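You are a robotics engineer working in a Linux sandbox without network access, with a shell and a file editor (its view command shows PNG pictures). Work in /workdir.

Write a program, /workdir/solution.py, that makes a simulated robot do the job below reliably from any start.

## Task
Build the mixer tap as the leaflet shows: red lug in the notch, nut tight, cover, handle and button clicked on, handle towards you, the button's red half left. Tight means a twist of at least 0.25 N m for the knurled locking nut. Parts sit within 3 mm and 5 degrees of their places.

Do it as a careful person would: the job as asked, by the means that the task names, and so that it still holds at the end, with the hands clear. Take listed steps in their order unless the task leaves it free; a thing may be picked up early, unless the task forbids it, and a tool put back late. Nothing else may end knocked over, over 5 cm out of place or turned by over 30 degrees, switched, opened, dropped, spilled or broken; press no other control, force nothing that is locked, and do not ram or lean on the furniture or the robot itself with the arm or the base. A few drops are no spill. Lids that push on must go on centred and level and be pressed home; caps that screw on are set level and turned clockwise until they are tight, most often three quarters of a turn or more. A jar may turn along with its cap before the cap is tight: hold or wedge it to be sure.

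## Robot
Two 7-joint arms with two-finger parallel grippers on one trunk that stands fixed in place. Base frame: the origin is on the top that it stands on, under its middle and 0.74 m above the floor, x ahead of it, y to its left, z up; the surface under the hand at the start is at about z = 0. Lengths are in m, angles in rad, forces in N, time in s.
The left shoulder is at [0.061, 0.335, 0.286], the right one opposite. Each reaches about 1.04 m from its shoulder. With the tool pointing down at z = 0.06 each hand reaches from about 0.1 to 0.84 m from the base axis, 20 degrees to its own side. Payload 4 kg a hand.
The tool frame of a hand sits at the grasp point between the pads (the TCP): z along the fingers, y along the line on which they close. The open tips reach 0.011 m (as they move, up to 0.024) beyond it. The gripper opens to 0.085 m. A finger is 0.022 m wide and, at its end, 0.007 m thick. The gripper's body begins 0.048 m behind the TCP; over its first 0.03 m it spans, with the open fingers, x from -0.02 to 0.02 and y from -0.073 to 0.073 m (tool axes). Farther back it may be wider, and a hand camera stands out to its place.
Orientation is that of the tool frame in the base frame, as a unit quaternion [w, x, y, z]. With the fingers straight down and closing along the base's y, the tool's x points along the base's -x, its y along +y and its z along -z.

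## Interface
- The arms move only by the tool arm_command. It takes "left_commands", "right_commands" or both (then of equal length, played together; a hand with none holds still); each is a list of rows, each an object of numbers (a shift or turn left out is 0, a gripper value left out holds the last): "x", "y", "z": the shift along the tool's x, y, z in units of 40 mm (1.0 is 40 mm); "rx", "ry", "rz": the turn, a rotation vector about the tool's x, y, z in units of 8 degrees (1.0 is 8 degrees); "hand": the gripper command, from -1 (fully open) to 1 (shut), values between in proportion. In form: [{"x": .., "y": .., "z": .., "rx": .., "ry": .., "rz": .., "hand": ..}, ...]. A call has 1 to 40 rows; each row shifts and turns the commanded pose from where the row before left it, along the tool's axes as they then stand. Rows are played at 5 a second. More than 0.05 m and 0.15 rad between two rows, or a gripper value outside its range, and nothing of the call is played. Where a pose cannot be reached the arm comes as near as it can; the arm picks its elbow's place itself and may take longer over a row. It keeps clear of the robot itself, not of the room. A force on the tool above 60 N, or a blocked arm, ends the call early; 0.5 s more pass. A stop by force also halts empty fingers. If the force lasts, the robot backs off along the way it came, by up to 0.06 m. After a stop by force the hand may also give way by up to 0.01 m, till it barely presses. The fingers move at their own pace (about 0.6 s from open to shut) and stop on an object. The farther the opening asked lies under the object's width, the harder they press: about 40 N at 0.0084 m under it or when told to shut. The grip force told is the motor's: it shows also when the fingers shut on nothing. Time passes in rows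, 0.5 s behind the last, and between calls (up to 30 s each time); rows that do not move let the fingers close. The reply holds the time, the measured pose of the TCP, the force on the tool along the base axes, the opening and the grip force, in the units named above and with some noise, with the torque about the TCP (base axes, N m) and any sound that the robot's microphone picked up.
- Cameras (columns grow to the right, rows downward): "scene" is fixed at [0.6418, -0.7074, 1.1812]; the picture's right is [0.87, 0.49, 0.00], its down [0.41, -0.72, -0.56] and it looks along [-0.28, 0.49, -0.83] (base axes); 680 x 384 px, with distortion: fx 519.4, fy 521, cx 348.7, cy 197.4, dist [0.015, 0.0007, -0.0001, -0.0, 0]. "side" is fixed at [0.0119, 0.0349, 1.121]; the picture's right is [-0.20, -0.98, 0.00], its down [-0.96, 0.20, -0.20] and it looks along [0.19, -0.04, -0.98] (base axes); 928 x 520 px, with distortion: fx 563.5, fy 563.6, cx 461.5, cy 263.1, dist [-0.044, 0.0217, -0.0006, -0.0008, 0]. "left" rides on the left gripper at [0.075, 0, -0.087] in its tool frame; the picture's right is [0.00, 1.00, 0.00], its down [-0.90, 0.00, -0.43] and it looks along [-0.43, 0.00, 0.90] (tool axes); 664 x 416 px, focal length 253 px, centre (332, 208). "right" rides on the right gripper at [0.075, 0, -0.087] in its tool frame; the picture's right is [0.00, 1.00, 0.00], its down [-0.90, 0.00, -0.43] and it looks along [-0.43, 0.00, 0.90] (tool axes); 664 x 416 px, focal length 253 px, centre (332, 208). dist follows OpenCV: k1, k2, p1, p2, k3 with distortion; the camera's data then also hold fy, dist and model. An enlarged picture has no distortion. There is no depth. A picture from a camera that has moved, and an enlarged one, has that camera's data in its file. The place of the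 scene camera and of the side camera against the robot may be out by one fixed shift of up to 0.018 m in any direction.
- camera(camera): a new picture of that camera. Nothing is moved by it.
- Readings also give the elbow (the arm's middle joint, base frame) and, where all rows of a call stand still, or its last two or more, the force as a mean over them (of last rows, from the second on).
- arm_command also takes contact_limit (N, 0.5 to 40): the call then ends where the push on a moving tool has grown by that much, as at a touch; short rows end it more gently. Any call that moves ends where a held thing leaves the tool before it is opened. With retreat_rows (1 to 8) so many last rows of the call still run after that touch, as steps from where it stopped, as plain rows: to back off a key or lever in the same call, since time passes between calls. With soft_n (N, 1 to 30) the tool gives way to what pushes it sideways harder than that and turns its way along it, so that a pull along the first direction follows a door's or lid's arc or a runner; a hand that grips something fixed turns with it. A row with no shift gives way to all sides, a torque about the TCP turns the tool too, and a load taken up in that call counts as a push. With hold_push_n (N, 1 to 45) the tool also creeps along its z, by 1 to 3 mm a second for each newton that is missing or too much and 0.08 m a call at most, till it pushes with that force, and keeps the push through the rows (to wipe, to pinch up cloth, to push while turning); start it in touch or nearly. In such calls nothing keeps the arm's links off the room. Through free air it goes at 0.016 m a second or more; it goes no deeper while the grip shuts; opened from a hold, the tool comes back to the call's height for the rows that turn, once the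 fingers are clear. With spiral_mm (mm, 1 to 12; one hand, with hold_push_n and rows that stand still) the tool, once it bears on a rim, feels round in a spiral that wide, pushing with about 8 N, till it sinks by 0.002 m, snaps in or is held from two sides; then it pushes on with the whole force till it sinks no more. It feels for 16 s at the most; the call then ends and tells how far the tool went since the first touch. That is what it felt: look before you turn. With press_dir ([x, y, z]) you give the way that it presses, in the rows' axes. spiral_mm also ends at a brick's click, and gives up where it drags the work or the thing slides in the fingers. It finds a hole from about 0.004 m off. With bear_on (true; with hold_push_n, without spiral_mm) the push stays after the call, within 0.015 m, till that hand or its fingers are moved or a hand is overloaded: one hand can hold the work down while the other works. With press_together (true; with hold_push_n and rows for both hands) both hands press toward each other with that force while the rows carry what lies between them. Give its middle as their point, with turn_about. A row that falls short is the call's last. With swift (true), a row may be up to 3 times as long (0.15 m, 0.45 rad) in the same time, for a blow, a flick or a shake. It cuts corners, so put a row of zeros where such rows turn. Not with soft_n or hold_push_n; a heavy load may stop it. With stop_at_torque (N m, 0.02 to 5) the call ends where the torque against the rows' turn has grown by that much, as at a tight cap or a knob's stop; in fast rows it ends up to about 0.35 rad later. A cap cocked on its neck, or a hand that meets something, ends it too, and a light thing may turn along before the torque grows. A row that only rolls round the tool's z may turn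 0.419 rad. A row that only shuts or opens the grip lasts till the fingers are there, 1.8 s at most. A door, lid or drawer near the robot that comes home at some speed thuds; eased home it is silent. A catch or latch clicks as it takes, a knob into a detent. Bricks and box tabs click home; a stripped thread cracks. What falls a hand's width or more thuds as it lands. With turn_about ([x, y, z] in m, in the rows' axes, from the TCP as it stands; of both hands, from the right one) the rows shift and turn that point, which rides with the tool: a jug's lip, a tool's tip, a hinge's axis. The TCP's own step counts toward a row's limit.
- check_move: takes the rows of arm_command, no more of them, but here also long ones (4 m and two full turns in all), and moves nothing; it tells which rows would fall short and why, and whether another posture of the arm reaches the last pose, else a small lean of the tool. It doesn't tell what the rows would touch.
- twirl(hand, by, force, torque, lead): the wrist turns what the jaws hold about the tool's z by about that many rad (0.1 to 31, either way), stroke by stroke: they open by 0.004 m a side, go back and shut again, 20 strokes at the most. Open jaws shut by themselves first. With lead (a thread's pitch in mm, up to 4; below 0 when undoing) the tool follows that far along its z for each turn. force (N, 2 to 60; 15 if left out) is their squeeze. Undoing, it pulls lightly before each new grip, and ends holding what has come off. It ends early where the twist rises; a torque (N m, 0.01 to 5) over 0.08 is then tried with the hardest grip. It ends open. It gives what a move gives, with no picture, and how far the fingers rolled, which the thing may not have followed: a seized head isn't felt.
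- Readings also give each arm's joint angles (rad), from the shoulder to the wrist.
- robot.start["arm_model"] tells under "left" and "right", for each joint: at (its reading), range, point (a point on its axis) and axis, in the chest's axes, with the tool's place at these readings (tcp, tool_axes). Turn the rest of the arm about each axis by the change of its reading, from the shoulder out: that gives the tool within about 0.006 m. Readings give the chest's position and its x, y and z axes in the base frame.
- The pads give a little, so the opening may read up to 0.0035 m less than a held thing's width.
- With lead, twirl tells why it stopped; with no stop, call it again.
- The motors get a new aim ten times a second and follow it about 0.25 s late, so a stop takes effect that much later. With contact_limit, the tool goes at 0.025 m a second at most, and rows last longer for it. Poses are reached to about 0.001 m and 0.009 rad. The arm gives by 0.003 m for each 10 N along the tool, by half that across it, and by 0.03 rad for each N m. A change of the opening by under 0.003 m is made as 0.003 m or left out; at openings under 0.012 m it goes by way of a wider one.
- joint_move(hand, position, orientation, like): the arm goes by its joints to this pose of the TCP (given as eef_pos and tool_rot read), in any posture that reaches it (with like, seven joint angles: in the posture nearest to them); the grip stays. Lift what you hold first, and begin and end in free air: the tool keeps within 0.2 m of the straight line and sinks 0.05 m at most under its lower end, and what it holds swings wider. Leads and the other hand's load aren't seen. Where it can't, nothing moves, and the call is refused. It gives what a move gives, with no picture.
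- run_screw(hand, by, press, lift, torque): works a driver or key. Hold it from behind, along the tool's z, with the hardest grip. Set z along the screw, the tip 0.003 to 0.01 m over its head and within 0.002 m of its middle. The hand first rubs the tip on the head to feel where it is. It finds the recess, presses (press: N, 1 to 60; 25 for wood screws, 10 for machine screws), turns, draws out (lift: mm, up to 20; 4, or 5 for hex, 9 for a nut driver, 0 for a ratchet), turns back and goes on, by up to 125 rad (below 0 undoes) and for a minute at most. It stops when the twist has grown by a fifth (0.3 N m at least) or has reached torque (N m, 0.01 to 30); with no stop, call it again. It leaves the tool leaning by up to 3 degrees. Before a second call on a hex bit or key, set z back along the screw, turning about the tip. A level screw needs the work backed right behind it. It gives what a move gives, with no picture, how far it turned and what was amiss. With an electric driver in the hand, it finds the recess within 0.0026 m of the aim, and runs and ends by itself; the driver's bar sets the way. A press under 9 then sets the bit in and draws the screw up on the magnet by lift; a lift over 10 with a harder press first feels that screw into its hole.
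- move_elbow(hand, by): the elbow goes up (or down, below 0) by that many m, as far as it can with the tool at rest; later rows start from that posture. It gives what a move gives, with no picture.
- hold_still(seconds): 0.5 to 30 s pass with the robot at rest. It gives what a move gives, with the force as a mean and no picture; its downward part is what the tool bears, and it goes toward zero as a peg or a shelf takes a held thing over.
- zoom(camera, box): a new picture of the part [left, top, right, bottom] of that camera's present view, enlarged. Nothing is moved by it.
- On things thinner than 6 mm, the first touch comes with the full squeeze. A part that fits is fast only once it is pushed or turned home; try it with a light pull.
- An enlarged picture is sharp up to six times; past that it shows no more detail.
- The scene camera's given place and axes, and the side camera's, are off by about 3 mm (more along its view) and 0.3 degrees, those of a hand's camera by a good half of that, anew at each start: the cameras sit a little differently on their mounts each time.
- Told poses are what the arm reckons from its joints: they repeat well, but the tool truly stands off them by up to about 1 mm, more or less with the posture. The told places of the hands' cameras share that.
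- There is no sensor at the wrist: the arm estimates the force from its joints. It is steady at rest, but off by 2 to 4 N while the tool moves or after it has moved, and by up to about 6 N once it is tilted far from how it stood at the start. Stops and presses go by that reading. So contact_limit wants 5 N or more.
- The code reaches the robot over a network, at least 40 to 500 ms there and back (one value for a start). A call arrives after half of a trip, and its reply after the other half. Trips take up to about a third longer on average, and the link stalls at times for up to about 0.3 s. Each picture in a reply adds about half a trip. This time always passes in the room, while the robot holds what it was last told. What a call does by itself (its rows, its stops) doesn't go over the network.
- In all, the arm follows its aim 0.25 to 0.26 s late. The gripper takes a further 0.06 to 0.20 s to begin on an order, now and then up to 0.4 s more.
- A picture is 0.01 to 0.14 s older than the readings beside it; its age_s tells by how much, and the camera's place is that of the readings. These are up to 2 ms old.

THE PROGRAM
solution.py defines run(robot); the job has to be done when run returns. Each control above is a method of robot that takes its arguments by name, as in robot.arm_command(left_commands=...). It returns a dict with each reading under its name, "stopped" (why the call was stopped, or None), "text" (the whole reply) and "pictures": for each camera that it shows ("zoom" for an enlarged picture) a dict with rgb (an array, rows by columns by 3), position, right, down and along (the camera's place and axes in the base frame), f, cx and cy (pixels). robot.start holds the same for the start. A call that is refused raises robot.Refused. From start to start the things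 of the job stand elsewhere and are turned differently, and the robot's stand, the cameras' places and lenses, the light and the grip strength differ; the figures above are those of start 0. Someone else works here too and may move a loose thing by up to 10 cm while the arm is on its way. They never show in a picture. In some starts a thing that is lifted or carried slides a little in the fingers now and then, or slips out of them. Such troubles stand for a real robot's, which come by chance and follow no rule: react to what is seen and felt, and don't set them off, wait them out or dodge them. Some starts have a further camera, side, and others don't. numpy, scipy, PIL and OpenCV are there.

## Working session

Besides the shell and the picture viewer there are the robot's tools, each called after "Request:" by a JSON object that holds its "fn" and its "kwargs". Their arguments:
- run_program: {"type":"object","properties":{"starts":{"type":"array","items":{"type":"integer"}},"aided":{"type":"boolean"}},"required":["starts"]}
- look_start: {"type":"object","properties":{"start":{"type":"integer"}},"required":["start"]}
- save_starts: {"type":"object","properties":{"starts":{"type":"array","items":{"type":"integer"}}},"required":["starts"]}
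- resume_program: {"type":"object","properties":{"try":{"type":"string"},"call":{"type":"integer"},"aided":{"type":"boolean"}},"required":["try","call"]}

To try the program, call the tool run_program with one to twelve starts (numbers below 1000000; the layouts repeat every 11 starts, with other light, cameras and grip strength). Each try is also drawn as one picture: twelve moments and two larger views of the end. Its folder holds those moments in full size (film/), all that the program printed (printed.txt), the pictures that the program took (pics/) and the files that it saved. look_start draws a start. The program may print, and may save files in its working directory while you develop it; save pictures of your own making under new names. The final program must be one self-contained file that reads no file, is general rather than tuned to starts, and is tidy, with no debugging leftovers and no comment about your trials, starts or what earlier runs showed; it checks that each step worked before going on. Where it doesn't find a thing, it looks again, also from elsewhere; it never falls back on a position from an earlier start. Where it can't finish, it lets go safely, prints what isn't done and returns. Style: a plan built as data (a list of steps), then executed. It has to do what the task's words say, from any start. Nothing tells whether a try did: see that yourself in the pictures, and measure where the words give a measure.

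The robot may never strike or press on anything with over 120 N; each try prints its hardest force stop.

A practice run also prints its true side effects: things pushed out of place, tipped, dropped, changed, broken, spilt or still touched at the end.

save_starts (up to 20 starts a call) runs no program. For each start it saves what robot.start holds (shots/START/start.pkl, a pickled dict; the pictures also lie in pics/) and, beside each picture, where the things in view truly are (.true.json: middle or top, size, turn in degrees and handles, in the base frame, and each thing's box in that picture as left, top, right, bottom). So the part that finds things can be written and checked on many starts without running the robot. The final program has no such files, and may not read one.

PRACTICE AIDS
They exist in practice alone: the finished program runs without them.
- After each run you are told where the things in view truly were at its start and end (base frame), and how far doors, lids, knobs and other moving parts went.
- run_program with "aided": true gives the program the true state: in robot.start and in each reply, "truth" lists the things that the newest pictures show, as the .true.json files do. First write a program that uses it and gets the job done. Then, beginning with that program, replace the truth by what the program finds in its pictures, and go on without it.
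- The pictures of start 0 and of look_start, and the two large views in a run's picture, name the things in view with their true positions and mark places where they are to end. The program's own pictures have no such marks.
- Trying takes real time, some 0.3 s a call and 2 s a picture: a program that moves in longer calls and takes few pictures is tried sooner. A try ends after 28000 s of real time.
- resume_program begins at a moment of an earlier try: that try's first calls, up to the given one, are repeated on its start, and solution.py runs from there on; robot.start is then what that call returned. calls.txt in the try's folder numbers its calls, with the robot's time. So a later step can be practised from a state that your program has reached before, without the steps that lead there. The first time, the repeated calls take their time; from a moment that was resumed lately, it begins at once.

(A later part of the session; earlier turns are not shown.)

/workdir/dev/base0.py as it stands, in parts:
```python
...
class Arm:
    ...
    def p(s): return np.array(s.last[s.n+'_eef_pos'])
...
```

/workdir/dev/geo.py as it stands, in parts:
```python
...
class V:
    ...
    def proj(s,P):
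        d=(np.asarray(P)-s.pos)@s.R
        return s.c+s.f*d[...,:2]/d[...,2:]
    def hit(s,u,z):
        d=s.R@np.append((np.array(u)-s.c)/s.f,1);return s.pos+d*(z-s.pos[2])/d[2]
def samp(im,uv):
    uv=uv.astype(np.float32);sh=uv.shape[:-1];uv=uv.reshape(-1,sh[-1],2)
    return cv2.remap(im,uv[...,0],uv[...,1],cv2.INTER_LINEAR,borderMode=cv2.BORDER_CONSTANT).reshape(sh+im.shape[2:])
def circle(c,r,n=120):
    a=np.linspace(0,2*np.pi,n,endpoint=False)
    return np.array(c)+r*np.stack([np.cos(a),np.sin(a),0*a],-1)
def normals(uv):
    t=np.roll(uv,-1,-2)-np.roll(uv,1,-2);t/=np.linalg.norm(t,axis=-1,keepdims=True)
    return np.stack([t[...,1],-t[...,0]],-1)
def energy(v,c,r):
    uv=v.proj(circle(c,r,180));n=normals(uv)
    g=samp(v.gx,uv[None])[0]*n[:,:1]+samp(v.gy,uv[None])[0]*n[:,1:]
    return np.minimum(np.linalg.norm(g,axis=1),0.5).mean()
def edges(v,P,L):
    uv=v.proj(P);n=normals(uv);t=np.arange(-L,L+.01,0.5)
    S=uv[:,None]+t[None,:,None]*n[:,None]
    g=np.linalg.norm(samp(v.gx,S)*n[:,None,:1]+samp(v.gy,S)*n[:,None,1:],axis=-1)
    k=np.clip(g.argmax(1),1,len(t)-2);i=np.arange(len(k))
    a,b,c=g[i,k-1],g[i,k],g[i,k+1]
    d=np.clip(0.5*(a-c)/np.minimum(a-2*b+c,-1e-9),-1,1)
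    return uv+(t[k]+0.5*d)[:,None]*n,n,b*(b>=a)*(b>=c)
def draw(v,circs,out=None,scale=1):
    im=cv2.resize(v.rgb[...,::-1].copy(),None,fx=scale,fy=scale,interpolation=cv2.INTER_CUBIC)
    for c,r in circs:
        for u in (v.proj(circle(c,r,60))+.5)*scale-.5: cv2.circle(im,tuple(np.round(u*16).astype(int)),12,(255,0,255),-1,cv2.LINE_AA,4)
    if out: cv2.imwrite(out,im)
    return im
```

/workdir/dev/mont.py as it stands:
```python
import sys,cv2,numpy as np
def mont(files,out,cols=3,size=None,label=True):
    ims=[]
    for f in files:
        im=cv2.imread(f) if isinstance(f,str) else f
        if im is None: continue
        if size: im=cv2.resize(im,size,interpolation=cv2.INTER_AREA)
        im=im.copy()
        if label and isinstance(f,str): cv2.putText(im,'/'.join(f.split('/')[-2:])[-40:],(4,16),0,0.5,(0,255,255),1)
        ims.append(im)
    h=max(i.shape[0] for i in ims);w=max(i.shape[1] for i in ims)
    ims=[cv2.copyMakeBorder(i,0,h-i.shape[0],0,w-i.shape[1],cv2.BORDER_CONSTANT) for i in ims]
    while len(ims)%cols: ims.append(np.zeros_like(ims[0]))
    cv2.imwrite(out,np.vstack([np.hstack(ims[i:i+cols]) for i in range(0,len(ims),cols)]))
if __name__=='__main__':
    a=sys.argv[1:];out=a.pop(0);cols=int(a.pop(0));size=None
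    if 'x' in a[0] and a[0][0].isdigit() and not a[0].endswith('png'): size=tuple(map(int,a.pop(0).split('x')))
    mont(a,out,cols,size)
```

View /workdir/my/m.png

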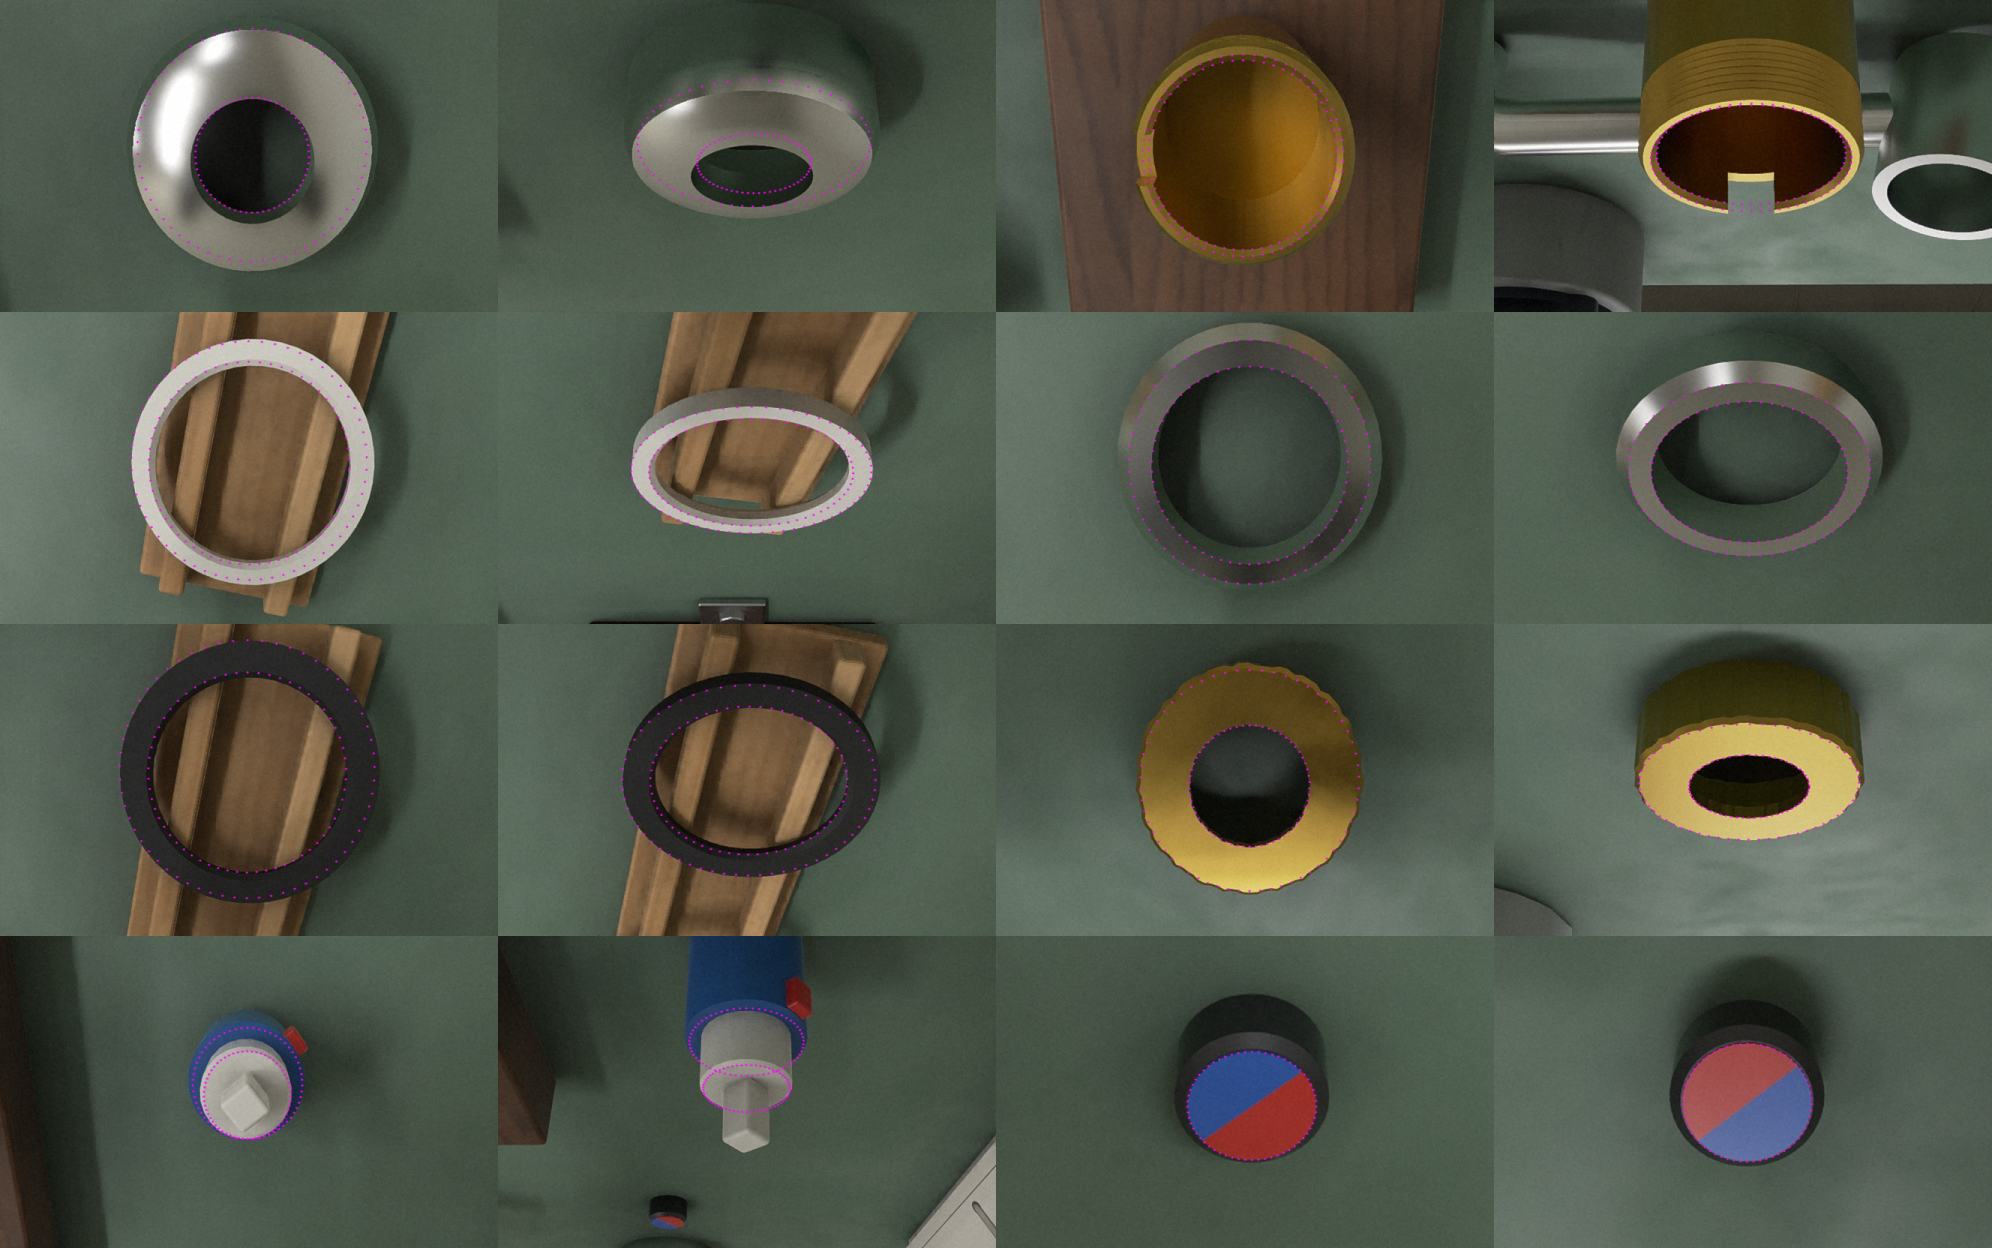

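```bash
cd /workdir && cat > dev/profile.py <<'E'
import sys;sys.path.insert(0,'/workdir/dev')
from geo import *
from mont import mont
from scipy import ndimage as ni
def emap(w,c,rs,zs,n=90):
    a=np.linspace(0,2*np.pi,n,endpoint=False);u=np.stack([np.cos(a),np.sin(a),0*a],-1)
    out=[]
    for z in zs:
        uv=w.proj(np.r_[c,z]+rs[:,None,None]*u);nn=normals(uv)
        g=samp(w.gx,uv)*nn[...,:1]+samp(w.gy,uv)*nn[...,1:]
        out.append(np.minimum(np.linalg.norm(g,axis=-1),0.5).mean(1))
    return np.array(out)
def profile(name,v,c,cs,use,ims,zr=(-0.022,0.008),Ls=(3,2,2,2),search=True):
    c=np.array(c)
    best=(0,0,0,0)
    if search: best=max(((sum(energy(w,[*(c+[dx,dy]),z+dz],r) for w in (v[use[0]],v[use[-1]]) for r,z in cs),dx,dy,dz) for dx in np.arange(-1.5,1.6,.3)*1e-3 for dy in np.arange(-1.5,1.6,.3)*1e-3 for dz in np.arange(-1,1.1,.5)*1e-3))
    x=np.r_[c+best[1:3],(np.array(cs)+[0,best[3]]).ravel(),np.zeros(3*len(v))];n=len(cs)
    def P(x,i,k): return circle(np.r_[x[:2],x[3+2*k]]+x[2+2*n+3*i:5+2*n+3*i],x[2+2*k],60)
    for L in Ls:
        E=[[edges(w,P(x,i,k),L) for k in range(n)] for i,w in enumerate(v)]
        def res(x):
            return np.r_[np.hstack([((w.proj(P(x,i,k))-E[i][k][0])*E[i][k][1]).sum(1)*np.minimum(E[i][k][2]/0.2,1) for i,w in enumerate(v) for k in range(n)]),x[2+2*n:]/0.0003]
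        x=least_squares(res,x,loss='soft_l1',x_scale=0.001,max_nfev=8).x
    print(name,x[:2+2*n]*1000,'offs',np.abs(x[2+2*n:]).max()*1000)
    for i,w in enumerate(v): w.pos=w.pos-x[2+2*n+3*i:5+2*n+3*i]
    z0=x[3];rs=np.arange(0.002,0.031,0.0001);zs=z0+np.arange(*zr,0.0002)
    M=np.mean([emap(v[i],x[:2],rs,zs) for i in use],0)
    pk=np.argwhere((M==ni.maximum_filter(M,7)))
    pk=sorted(pk,key=lambda p:-M[tuple(p)])[:9]
    print('   ',[(round(float(rs[j])*1000,1),round(float(zs[i]-z0)*1000,1),round(float(M[i,j]),2)) for i,j in pk])
    for i in (use[0],use[-1]): ims.append(draw(v[i],[([*x[:2],x[3+2*k]],x[2+2*k]) for k in range(n)]))
    return x
E
cat > /tmp/a.py <<'E'
import sys;sys.path.insert(0,'dev')
from profile import *
S=pickle.load(open('runs/006_start0/views.pkl','rb'));cal=np.load('my/cal0.npy')
def vs(n): return [V(p,cal[:3],cal[3:]) for k,p in S.items() if k.split('_')[0] in n]
init={'dome':([0.3344,-0.3705],[(0.0264,0.0215),(0.0132,0.0255)]),
'body':([0.2553,-0.1002],[(0.0181,0.1188),(0.0194,0.1188),(0.0171,0.118)]),
'slide':([0.262,0.1095],[(0.026,0.0195),(0.0222,0.0195),(0.021,0.0183)]),
'gasket':([0.2995,0.2775],[(0.028,0.019),(0.0222,0.019),(0.021,0.0178)]),
'cart':([0.3849,-0.095],[(0.0122,0.0555),(0.0165,0.0403)]),
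'handle':([0.172,-0.285],[(0.003,0.035),(0.004,0.034)]),
}
ims=[]
for name,(c,cs) in init.items():
    v=vs([name,name+'b'])
    if name=='handle':
        print([w.hit(u,0.035) for w,u in zip(v[1:],[(338,133)]*2)]);c=v[2].hit((338,133),0.035)[:2]
    profile(name,v,c,cs,[2,3,len(v)-1] if len(v)>3 else [0,1,2],ims,zr=(-0.025,0.02) if name=='cart' else (-0.015,0.008))
mont(ims,'my/m.png',4,(498,312))
E
mv dev/profile.py dev/prof.py; sed -i 's/from profile/from prof/' /tmp/a.py; time python3 /tmp/a.py
```

```text
dome [ 334.3179 -370.634    26.5454   20.9888   13.416    25.0244] offs 0.33133364367938434
    [(26.5, 0.0, 0.5), (13.4, 4.2, 0.49), (13.3, -5.2, 0.26), (28.8, -5.2, 0.21), (14.4, -9.4, 0.2), (13.5, 7.0, 0.2), (15.4, -13.0, 0.2), (27.4, -3.2, 0.2), (14.7, -10.6, 0.19)]
body [ 255.3715 -100.2774   18.1214  118.7584   19.4897  118.7292   17.1209  117.6809] offs 0.44015336726293647
    [(17.1, -1.0, 0.44), (19.4, 0.0, 0.41), (18.1, 0.0, 0.41), (20.4, -1.6, 0.34), (20.6, -12.0, 0.33), (20.7, -3.4, 0.29), (20.8, -4.2, 0.28), (20.7, -5.8, 0.26), (18.0, -3.8, 0.24)]
slide [262.3221 109.2375  26.0303  19.5576  22.3077  19.5721  21.0551  18.3807] offs 0.23305674553107364
    [(21.0, -1.2, 0.5), (21.1, -1.2, 0.5), (21.0, -1.0, 0.5), (21.1, -1.0, 0.5), (21.2, -1.0, 0.5), (25.9, -0.2, 0.5), (26.0, 0.2, 0.5), (20.9, -3.0, 0.39), (22.2, 0.2, 0.34)]
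gasket [299.7916 277.0492  27.9915  19.0992  22.3038  19.2995  21.1027  17.843 ] offs 0.20815963691511197
    [(28.0, 0.0, 0.47), (21.1, -1.2, 0.46), (20.9, -2.0, 0.46), (22.3, 0.2, 0.34), (16.8, 3.2, 0.25), (18.2, 1.6, 0.24), (21.8, -13.4, 0.24), (18.7, 0.0, 0.24), (20.9, -6.6, 0.24)]
cart [384.4041 -94.7126  12.0313  55.6374  16.5162  40.4581] offs 0.272923550004896
    [(12.0, -0.0, 0.45), (16.6, -15.0, 0.4), (4.7, 16.6, 0.36), (12.4, -14.6, 0.32), (6.0, 14.2, 0.22), (11.3, 4.2, 0.21), (11.6, -19.4, 0.2), (2.0, -23.4, 0.19), (14.4, -9.8, 0.19)]
[array([ 0.1727, -0.2565,  0.035 ]), array([ 0.1724, -0.2531,  0.035 ])]
handle [ 172.3463 -253.2388    2.8397   35.5       3.8311   34.5705] offs 0.20073797104224278
    [(2.9, 0.0, 0.25), (3.9, -1.0, 0.24), (18.1, -6.8, 0.22), (3.8, 0.8, 0.22), (18.2, -5.2, 0.22), (17.4, -4.6, 0.21), (16.9, -5.8, 0.21), (3.9, -3.6, 0.2), (3.9, -5.6, 0.18)]
real	0m17.043s
user	0m18.982s
sys	0m0.268s
```

View /workdir/my/m.png

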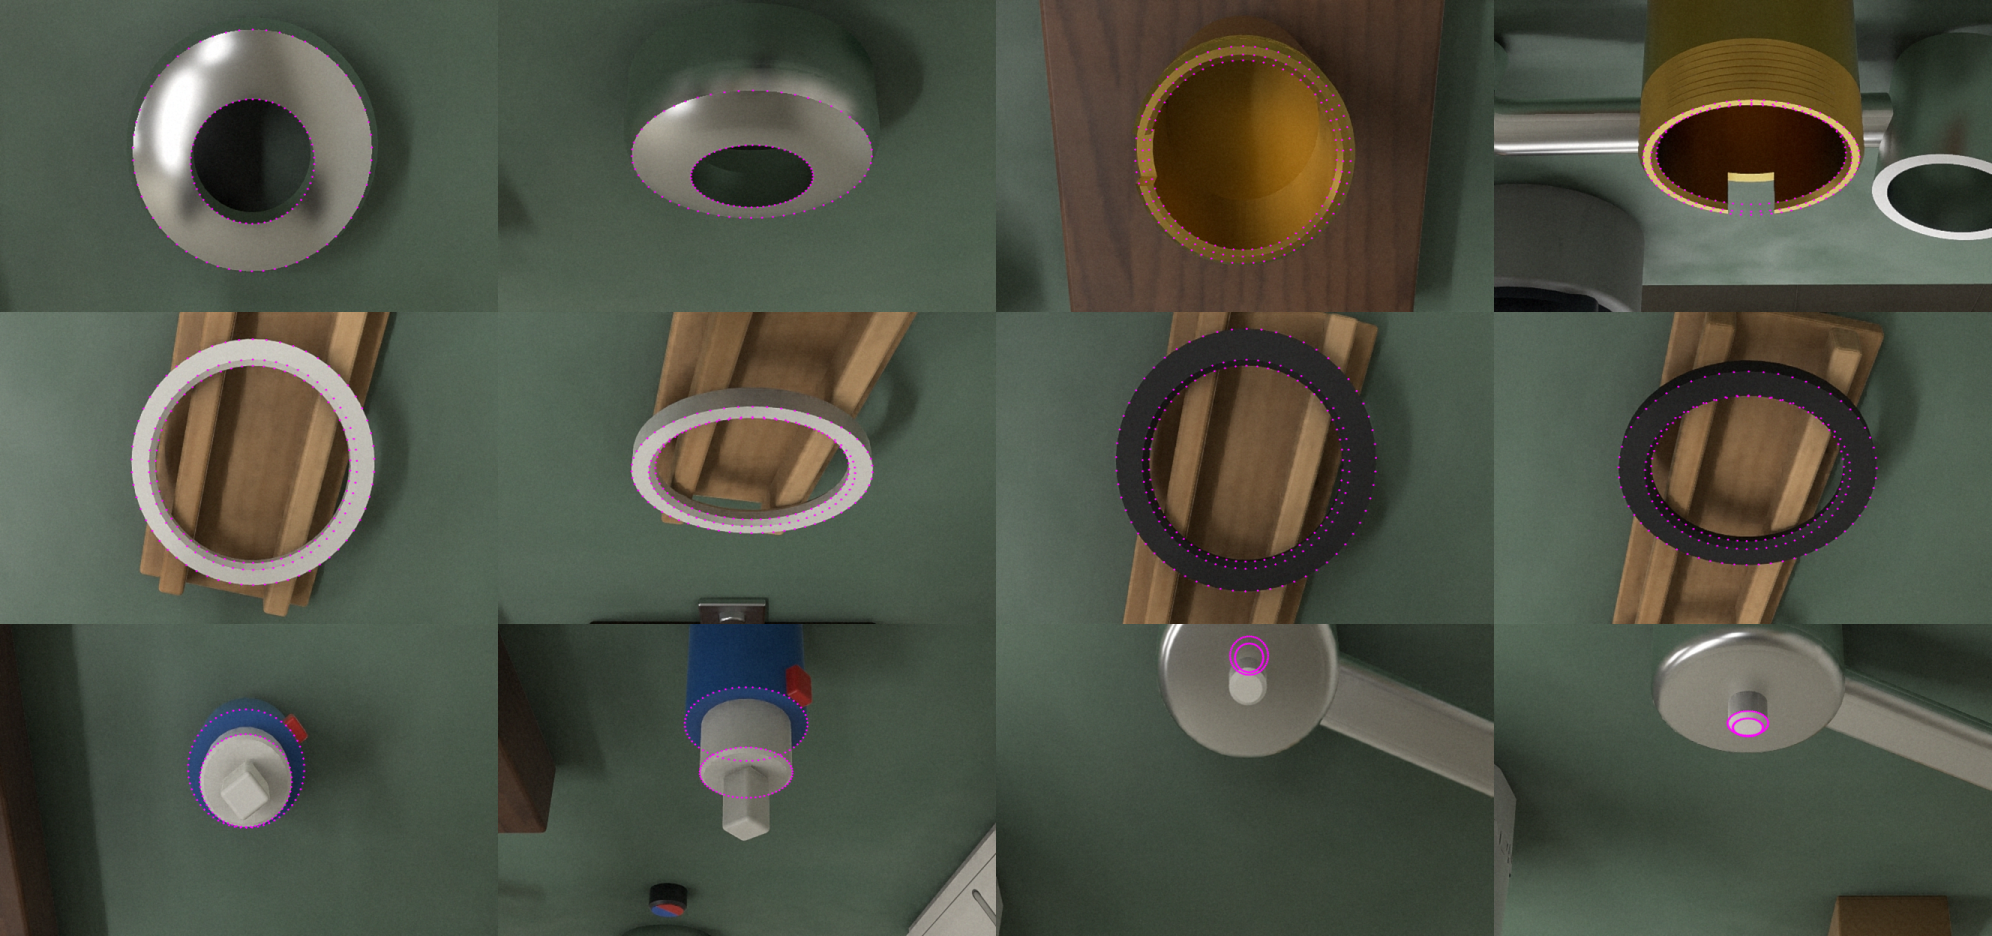

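```bash
cd /workdir
cat > /tmp/a.py <<'E'
import pickle,numpy as np
from scipy.spatial.transform import Rotation as Rot
np.set_printoptions(precision=4,suppress=True,linewidth=160)
for st in (0,5):
  s=pickle.load(open(f'shots/{st}/start.pkl','rb'))
  for h,m in s['arm_model'].items():
    P=np.array(m['point']+[m['tcp']]);A=np.array(m['axis']);T=np.array(m['tool_axes']).T
    for j in range(7):
        R=Rot.from_rotvec(-m['at'][j]*A[j]/np.linalg.norm(A[j])).as_matrix()
        P[j+1:]=(P[j+1:]-P[j])@R.T+P[j];A[j+1:]=A[j+1:]@R.T;T=R@T
    print(h);print(np.c_[P[:7],A]);print(P[7]);print(T)
E
python3 /tmp/a.py | head -52; python3 dev/mont.py my/m.png 2 928x520 shots/6/pics/000_side.png shots/8/pics/000_side.png shots/2/pics/000_side.png shots/0/pics/000_side.png
```

```text
left
[[ 0.06    0.33   -0.1283  0.      0.     -1.    ]
 [ 0.06    0.3353  0.     -0.0001  1.      0.    ]
 [ 0.06    0.3417  0.2104  0.0001 -0.      1.    ]
 [ 0.06    0.3354  0.4208 -0.      1.0001  0.    ]
 [ 0.06    0.329   0.6292  0.     -0.      1.    ]
 [ 0.06    0.3288  0.7351  0.      1.      0.0001]
 [ 0.06    0.3286  0.9026  0.     -0.      1.    ]]
[0.06   0.3286 1.0446]
[[-1.     -0.0001  0.    ]
 [ 0.0001 -1.     -0.    ]
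 [ 0.     -0.      1.    ]]
right
[[ 0.06   -0.33   -0.1283  0.      0.      1.    ]
 [ 0.06   -0.3353  0.      0.      1.      0.    ]
 [ 0.06   -0.3418  0.2104 -0.0001 -0.     -1.    ]
 [ 0.06   -0.3353  0.4208 -0.      1.     -0.    ]
 [ 0.06   -0.329   0.6292 -0.     -0.     -1.    ]
 [ 0.0601 -0.3288  0.7351 -0.      1.      0.    ]
 [ 0.06   -0.3286  0.9025 -0.      0.     -1.    ]]
[ 0.0601 -0.3286  1.0446]
[[-1.     -0.0001  0.    ]
 [ 0.0001 -1.     -0.    ]
 [ 0.     -0.      1.    ]]
left
[[ 0.06    0.33   -0.1283  0.      0.     -1.    ]
 [ 0.06    0.3353  0.     -0.0001  1.      0.    ]
 [ 0.06    0.3417  0.2104 -0.0001  0.      1.    ]
 [ 0.06    0.3354  0.4208  0.      1.      0.0001]
 [ 0.06    0.3289  0.6292  0.      0.      1.    ]
 [ 0.06    0.3288  0.7351  0.0001  1.      0.    ]
 [ 0.06    0.3286  0.9025 -0.0001 -0.      1.    ]]
[0.06   0.3286 1.0446]
[[-1.     -0.0001 -0.0001]
 [ 0.0001 -1.     -0.    ]
 [-0.0001 -0.      1.    ]]
right
[[ 0.06   -0.33   -0.1283  0.      0.      1.    ]
 [ 0.06   -0.3354  0.      0.0001  1.0001  0.    ]
 [ 0.06   -0.3418  0.2104  0.     -0.     -1.    ]
 [ 0.0599 -0.3354  0.4208 -0.      1.      0.    ]
 [ 0.0599 -0.329   0.6293  0.0001  0.     -1.    ]
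 [ 0.0598 -0.3288  0.7353  0.      0.9999  0.    ]
 [ 0.0599 -0.3287  0.9028  0.0002  0.0001 -1.    ]]
[ 0.0599 -0.3287  1.0448]
[[-1.     -0.     -0.0002]
 [ 0.     -1.     -0.0001]
 [-0.0002 -0.0001  1.    ]]
```

View /workdir/my/m.png

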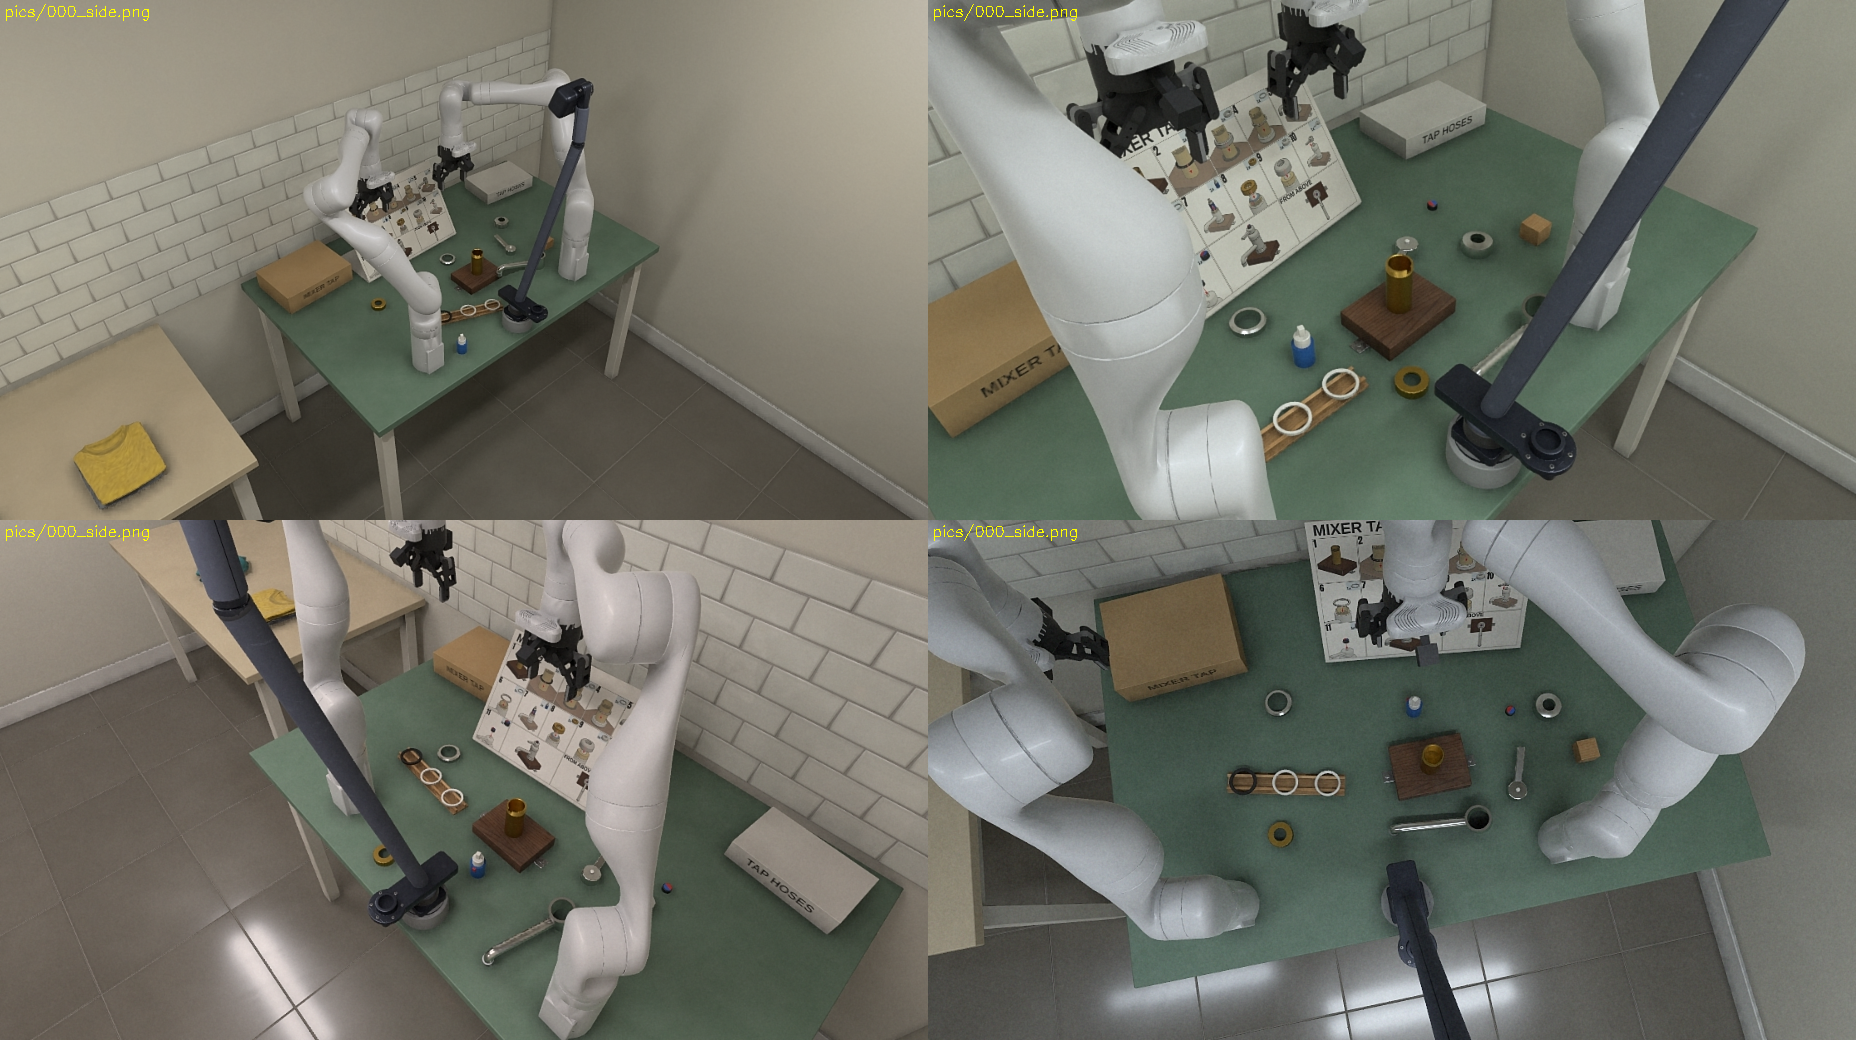

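```bash
cd /workdir && cat > /tmp/a.py <<'E'
import pickle,numpy as np,cv2
np.set_printoptions(precision=3,suppress=True,linewidth=160)
def ray(p,u):
    K=np.array([[p['f'],0,p['cx']],[0,p.get('fy',p['f']),p['cy']],[0,0,1]])
    n=cv2.undistortPoints(np.array([[u]],float),K,np.array(p['dist']))[0,0]
    return p['position'],p['right']*n[0]+p['down']*n[1]+p['along']
def hit(p,u,ax,val):
    o,d=ray(p,u);return o+d*(val-o[ax])/d[ax]
P={i:pickle.load(open(f'shots/{i}/start.pkl','rb'))['pictures']['side'] for i in (6,8,2,0)}
print('pole foot',hit(P[8],(1494-928,410),1,0),hit(P[2],(420,880-520),1,0),hit(P[6],(522,298),1,0))
print('knee',hit(P[2],(232,607-520),1,0),hit(P[6],(579,147),1,0),'head',hit(P[6],(586,90),1,0),hit(P[6],(560,103),1,0))
print('bracket front',hit(P[8],(1448-928,375),1,0),hit(P[2],(450,858-520),1,0),'rear',hit(P[8],(1565-928,458),1,0),hit(P[2],(375,912-520),1,0))
print('bracket corners',[hit(P[0],(u-928,v-520),2,0.13) for u,v in((1387,864),(1414,861))])
print('foot',[hit(P[0],(u-928,v-520),2,0.04) for u,v in((1382,905),(1433,900))])
print('left base',[hit(P[6],u,2,0.0) for u in((427,373),(443,367),(413,362))])
print('right base',[hit(P[8],(u-928,v),2,0.0) for u,v in((1600,330),(1620,313),(1575,325))])
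E
python3 /tmp/a.py
```

```text
pole foot [-0.     0.     0.094] [0.    0.    0.105] [-0.023  0.     0.123]
knee [-0.158  0.     0.718] [-0.172  0.     0.719] head [-0.173  0.     0.868] [-0.099  0.     0.809]
bracket front [0.073 0.    0.097] [0.074 0.    0.104] rear [-0.101  0.     0.101] [-0.101  0.     0.11 ]
bracket corners [array([0.066, 0.028, 0.13 ]), array([ 0.062, -0.019,  0.13 ])]
foot [array([-0.002,  0.052,  0.04 ]), array([-0.012, -0.044,  0.04 ])]
left base [array([0.018, 0.354, 0.   ]), array([0.005, 0.302, 0.   ]), array([0.081, 0.358, 0.   ])]
right base [array([ 0.014, -0.297,  0.   ]), array([ 0.011, -0.352,  0.   ]), array([ 0.048, -0.278,  0.   ])]
```

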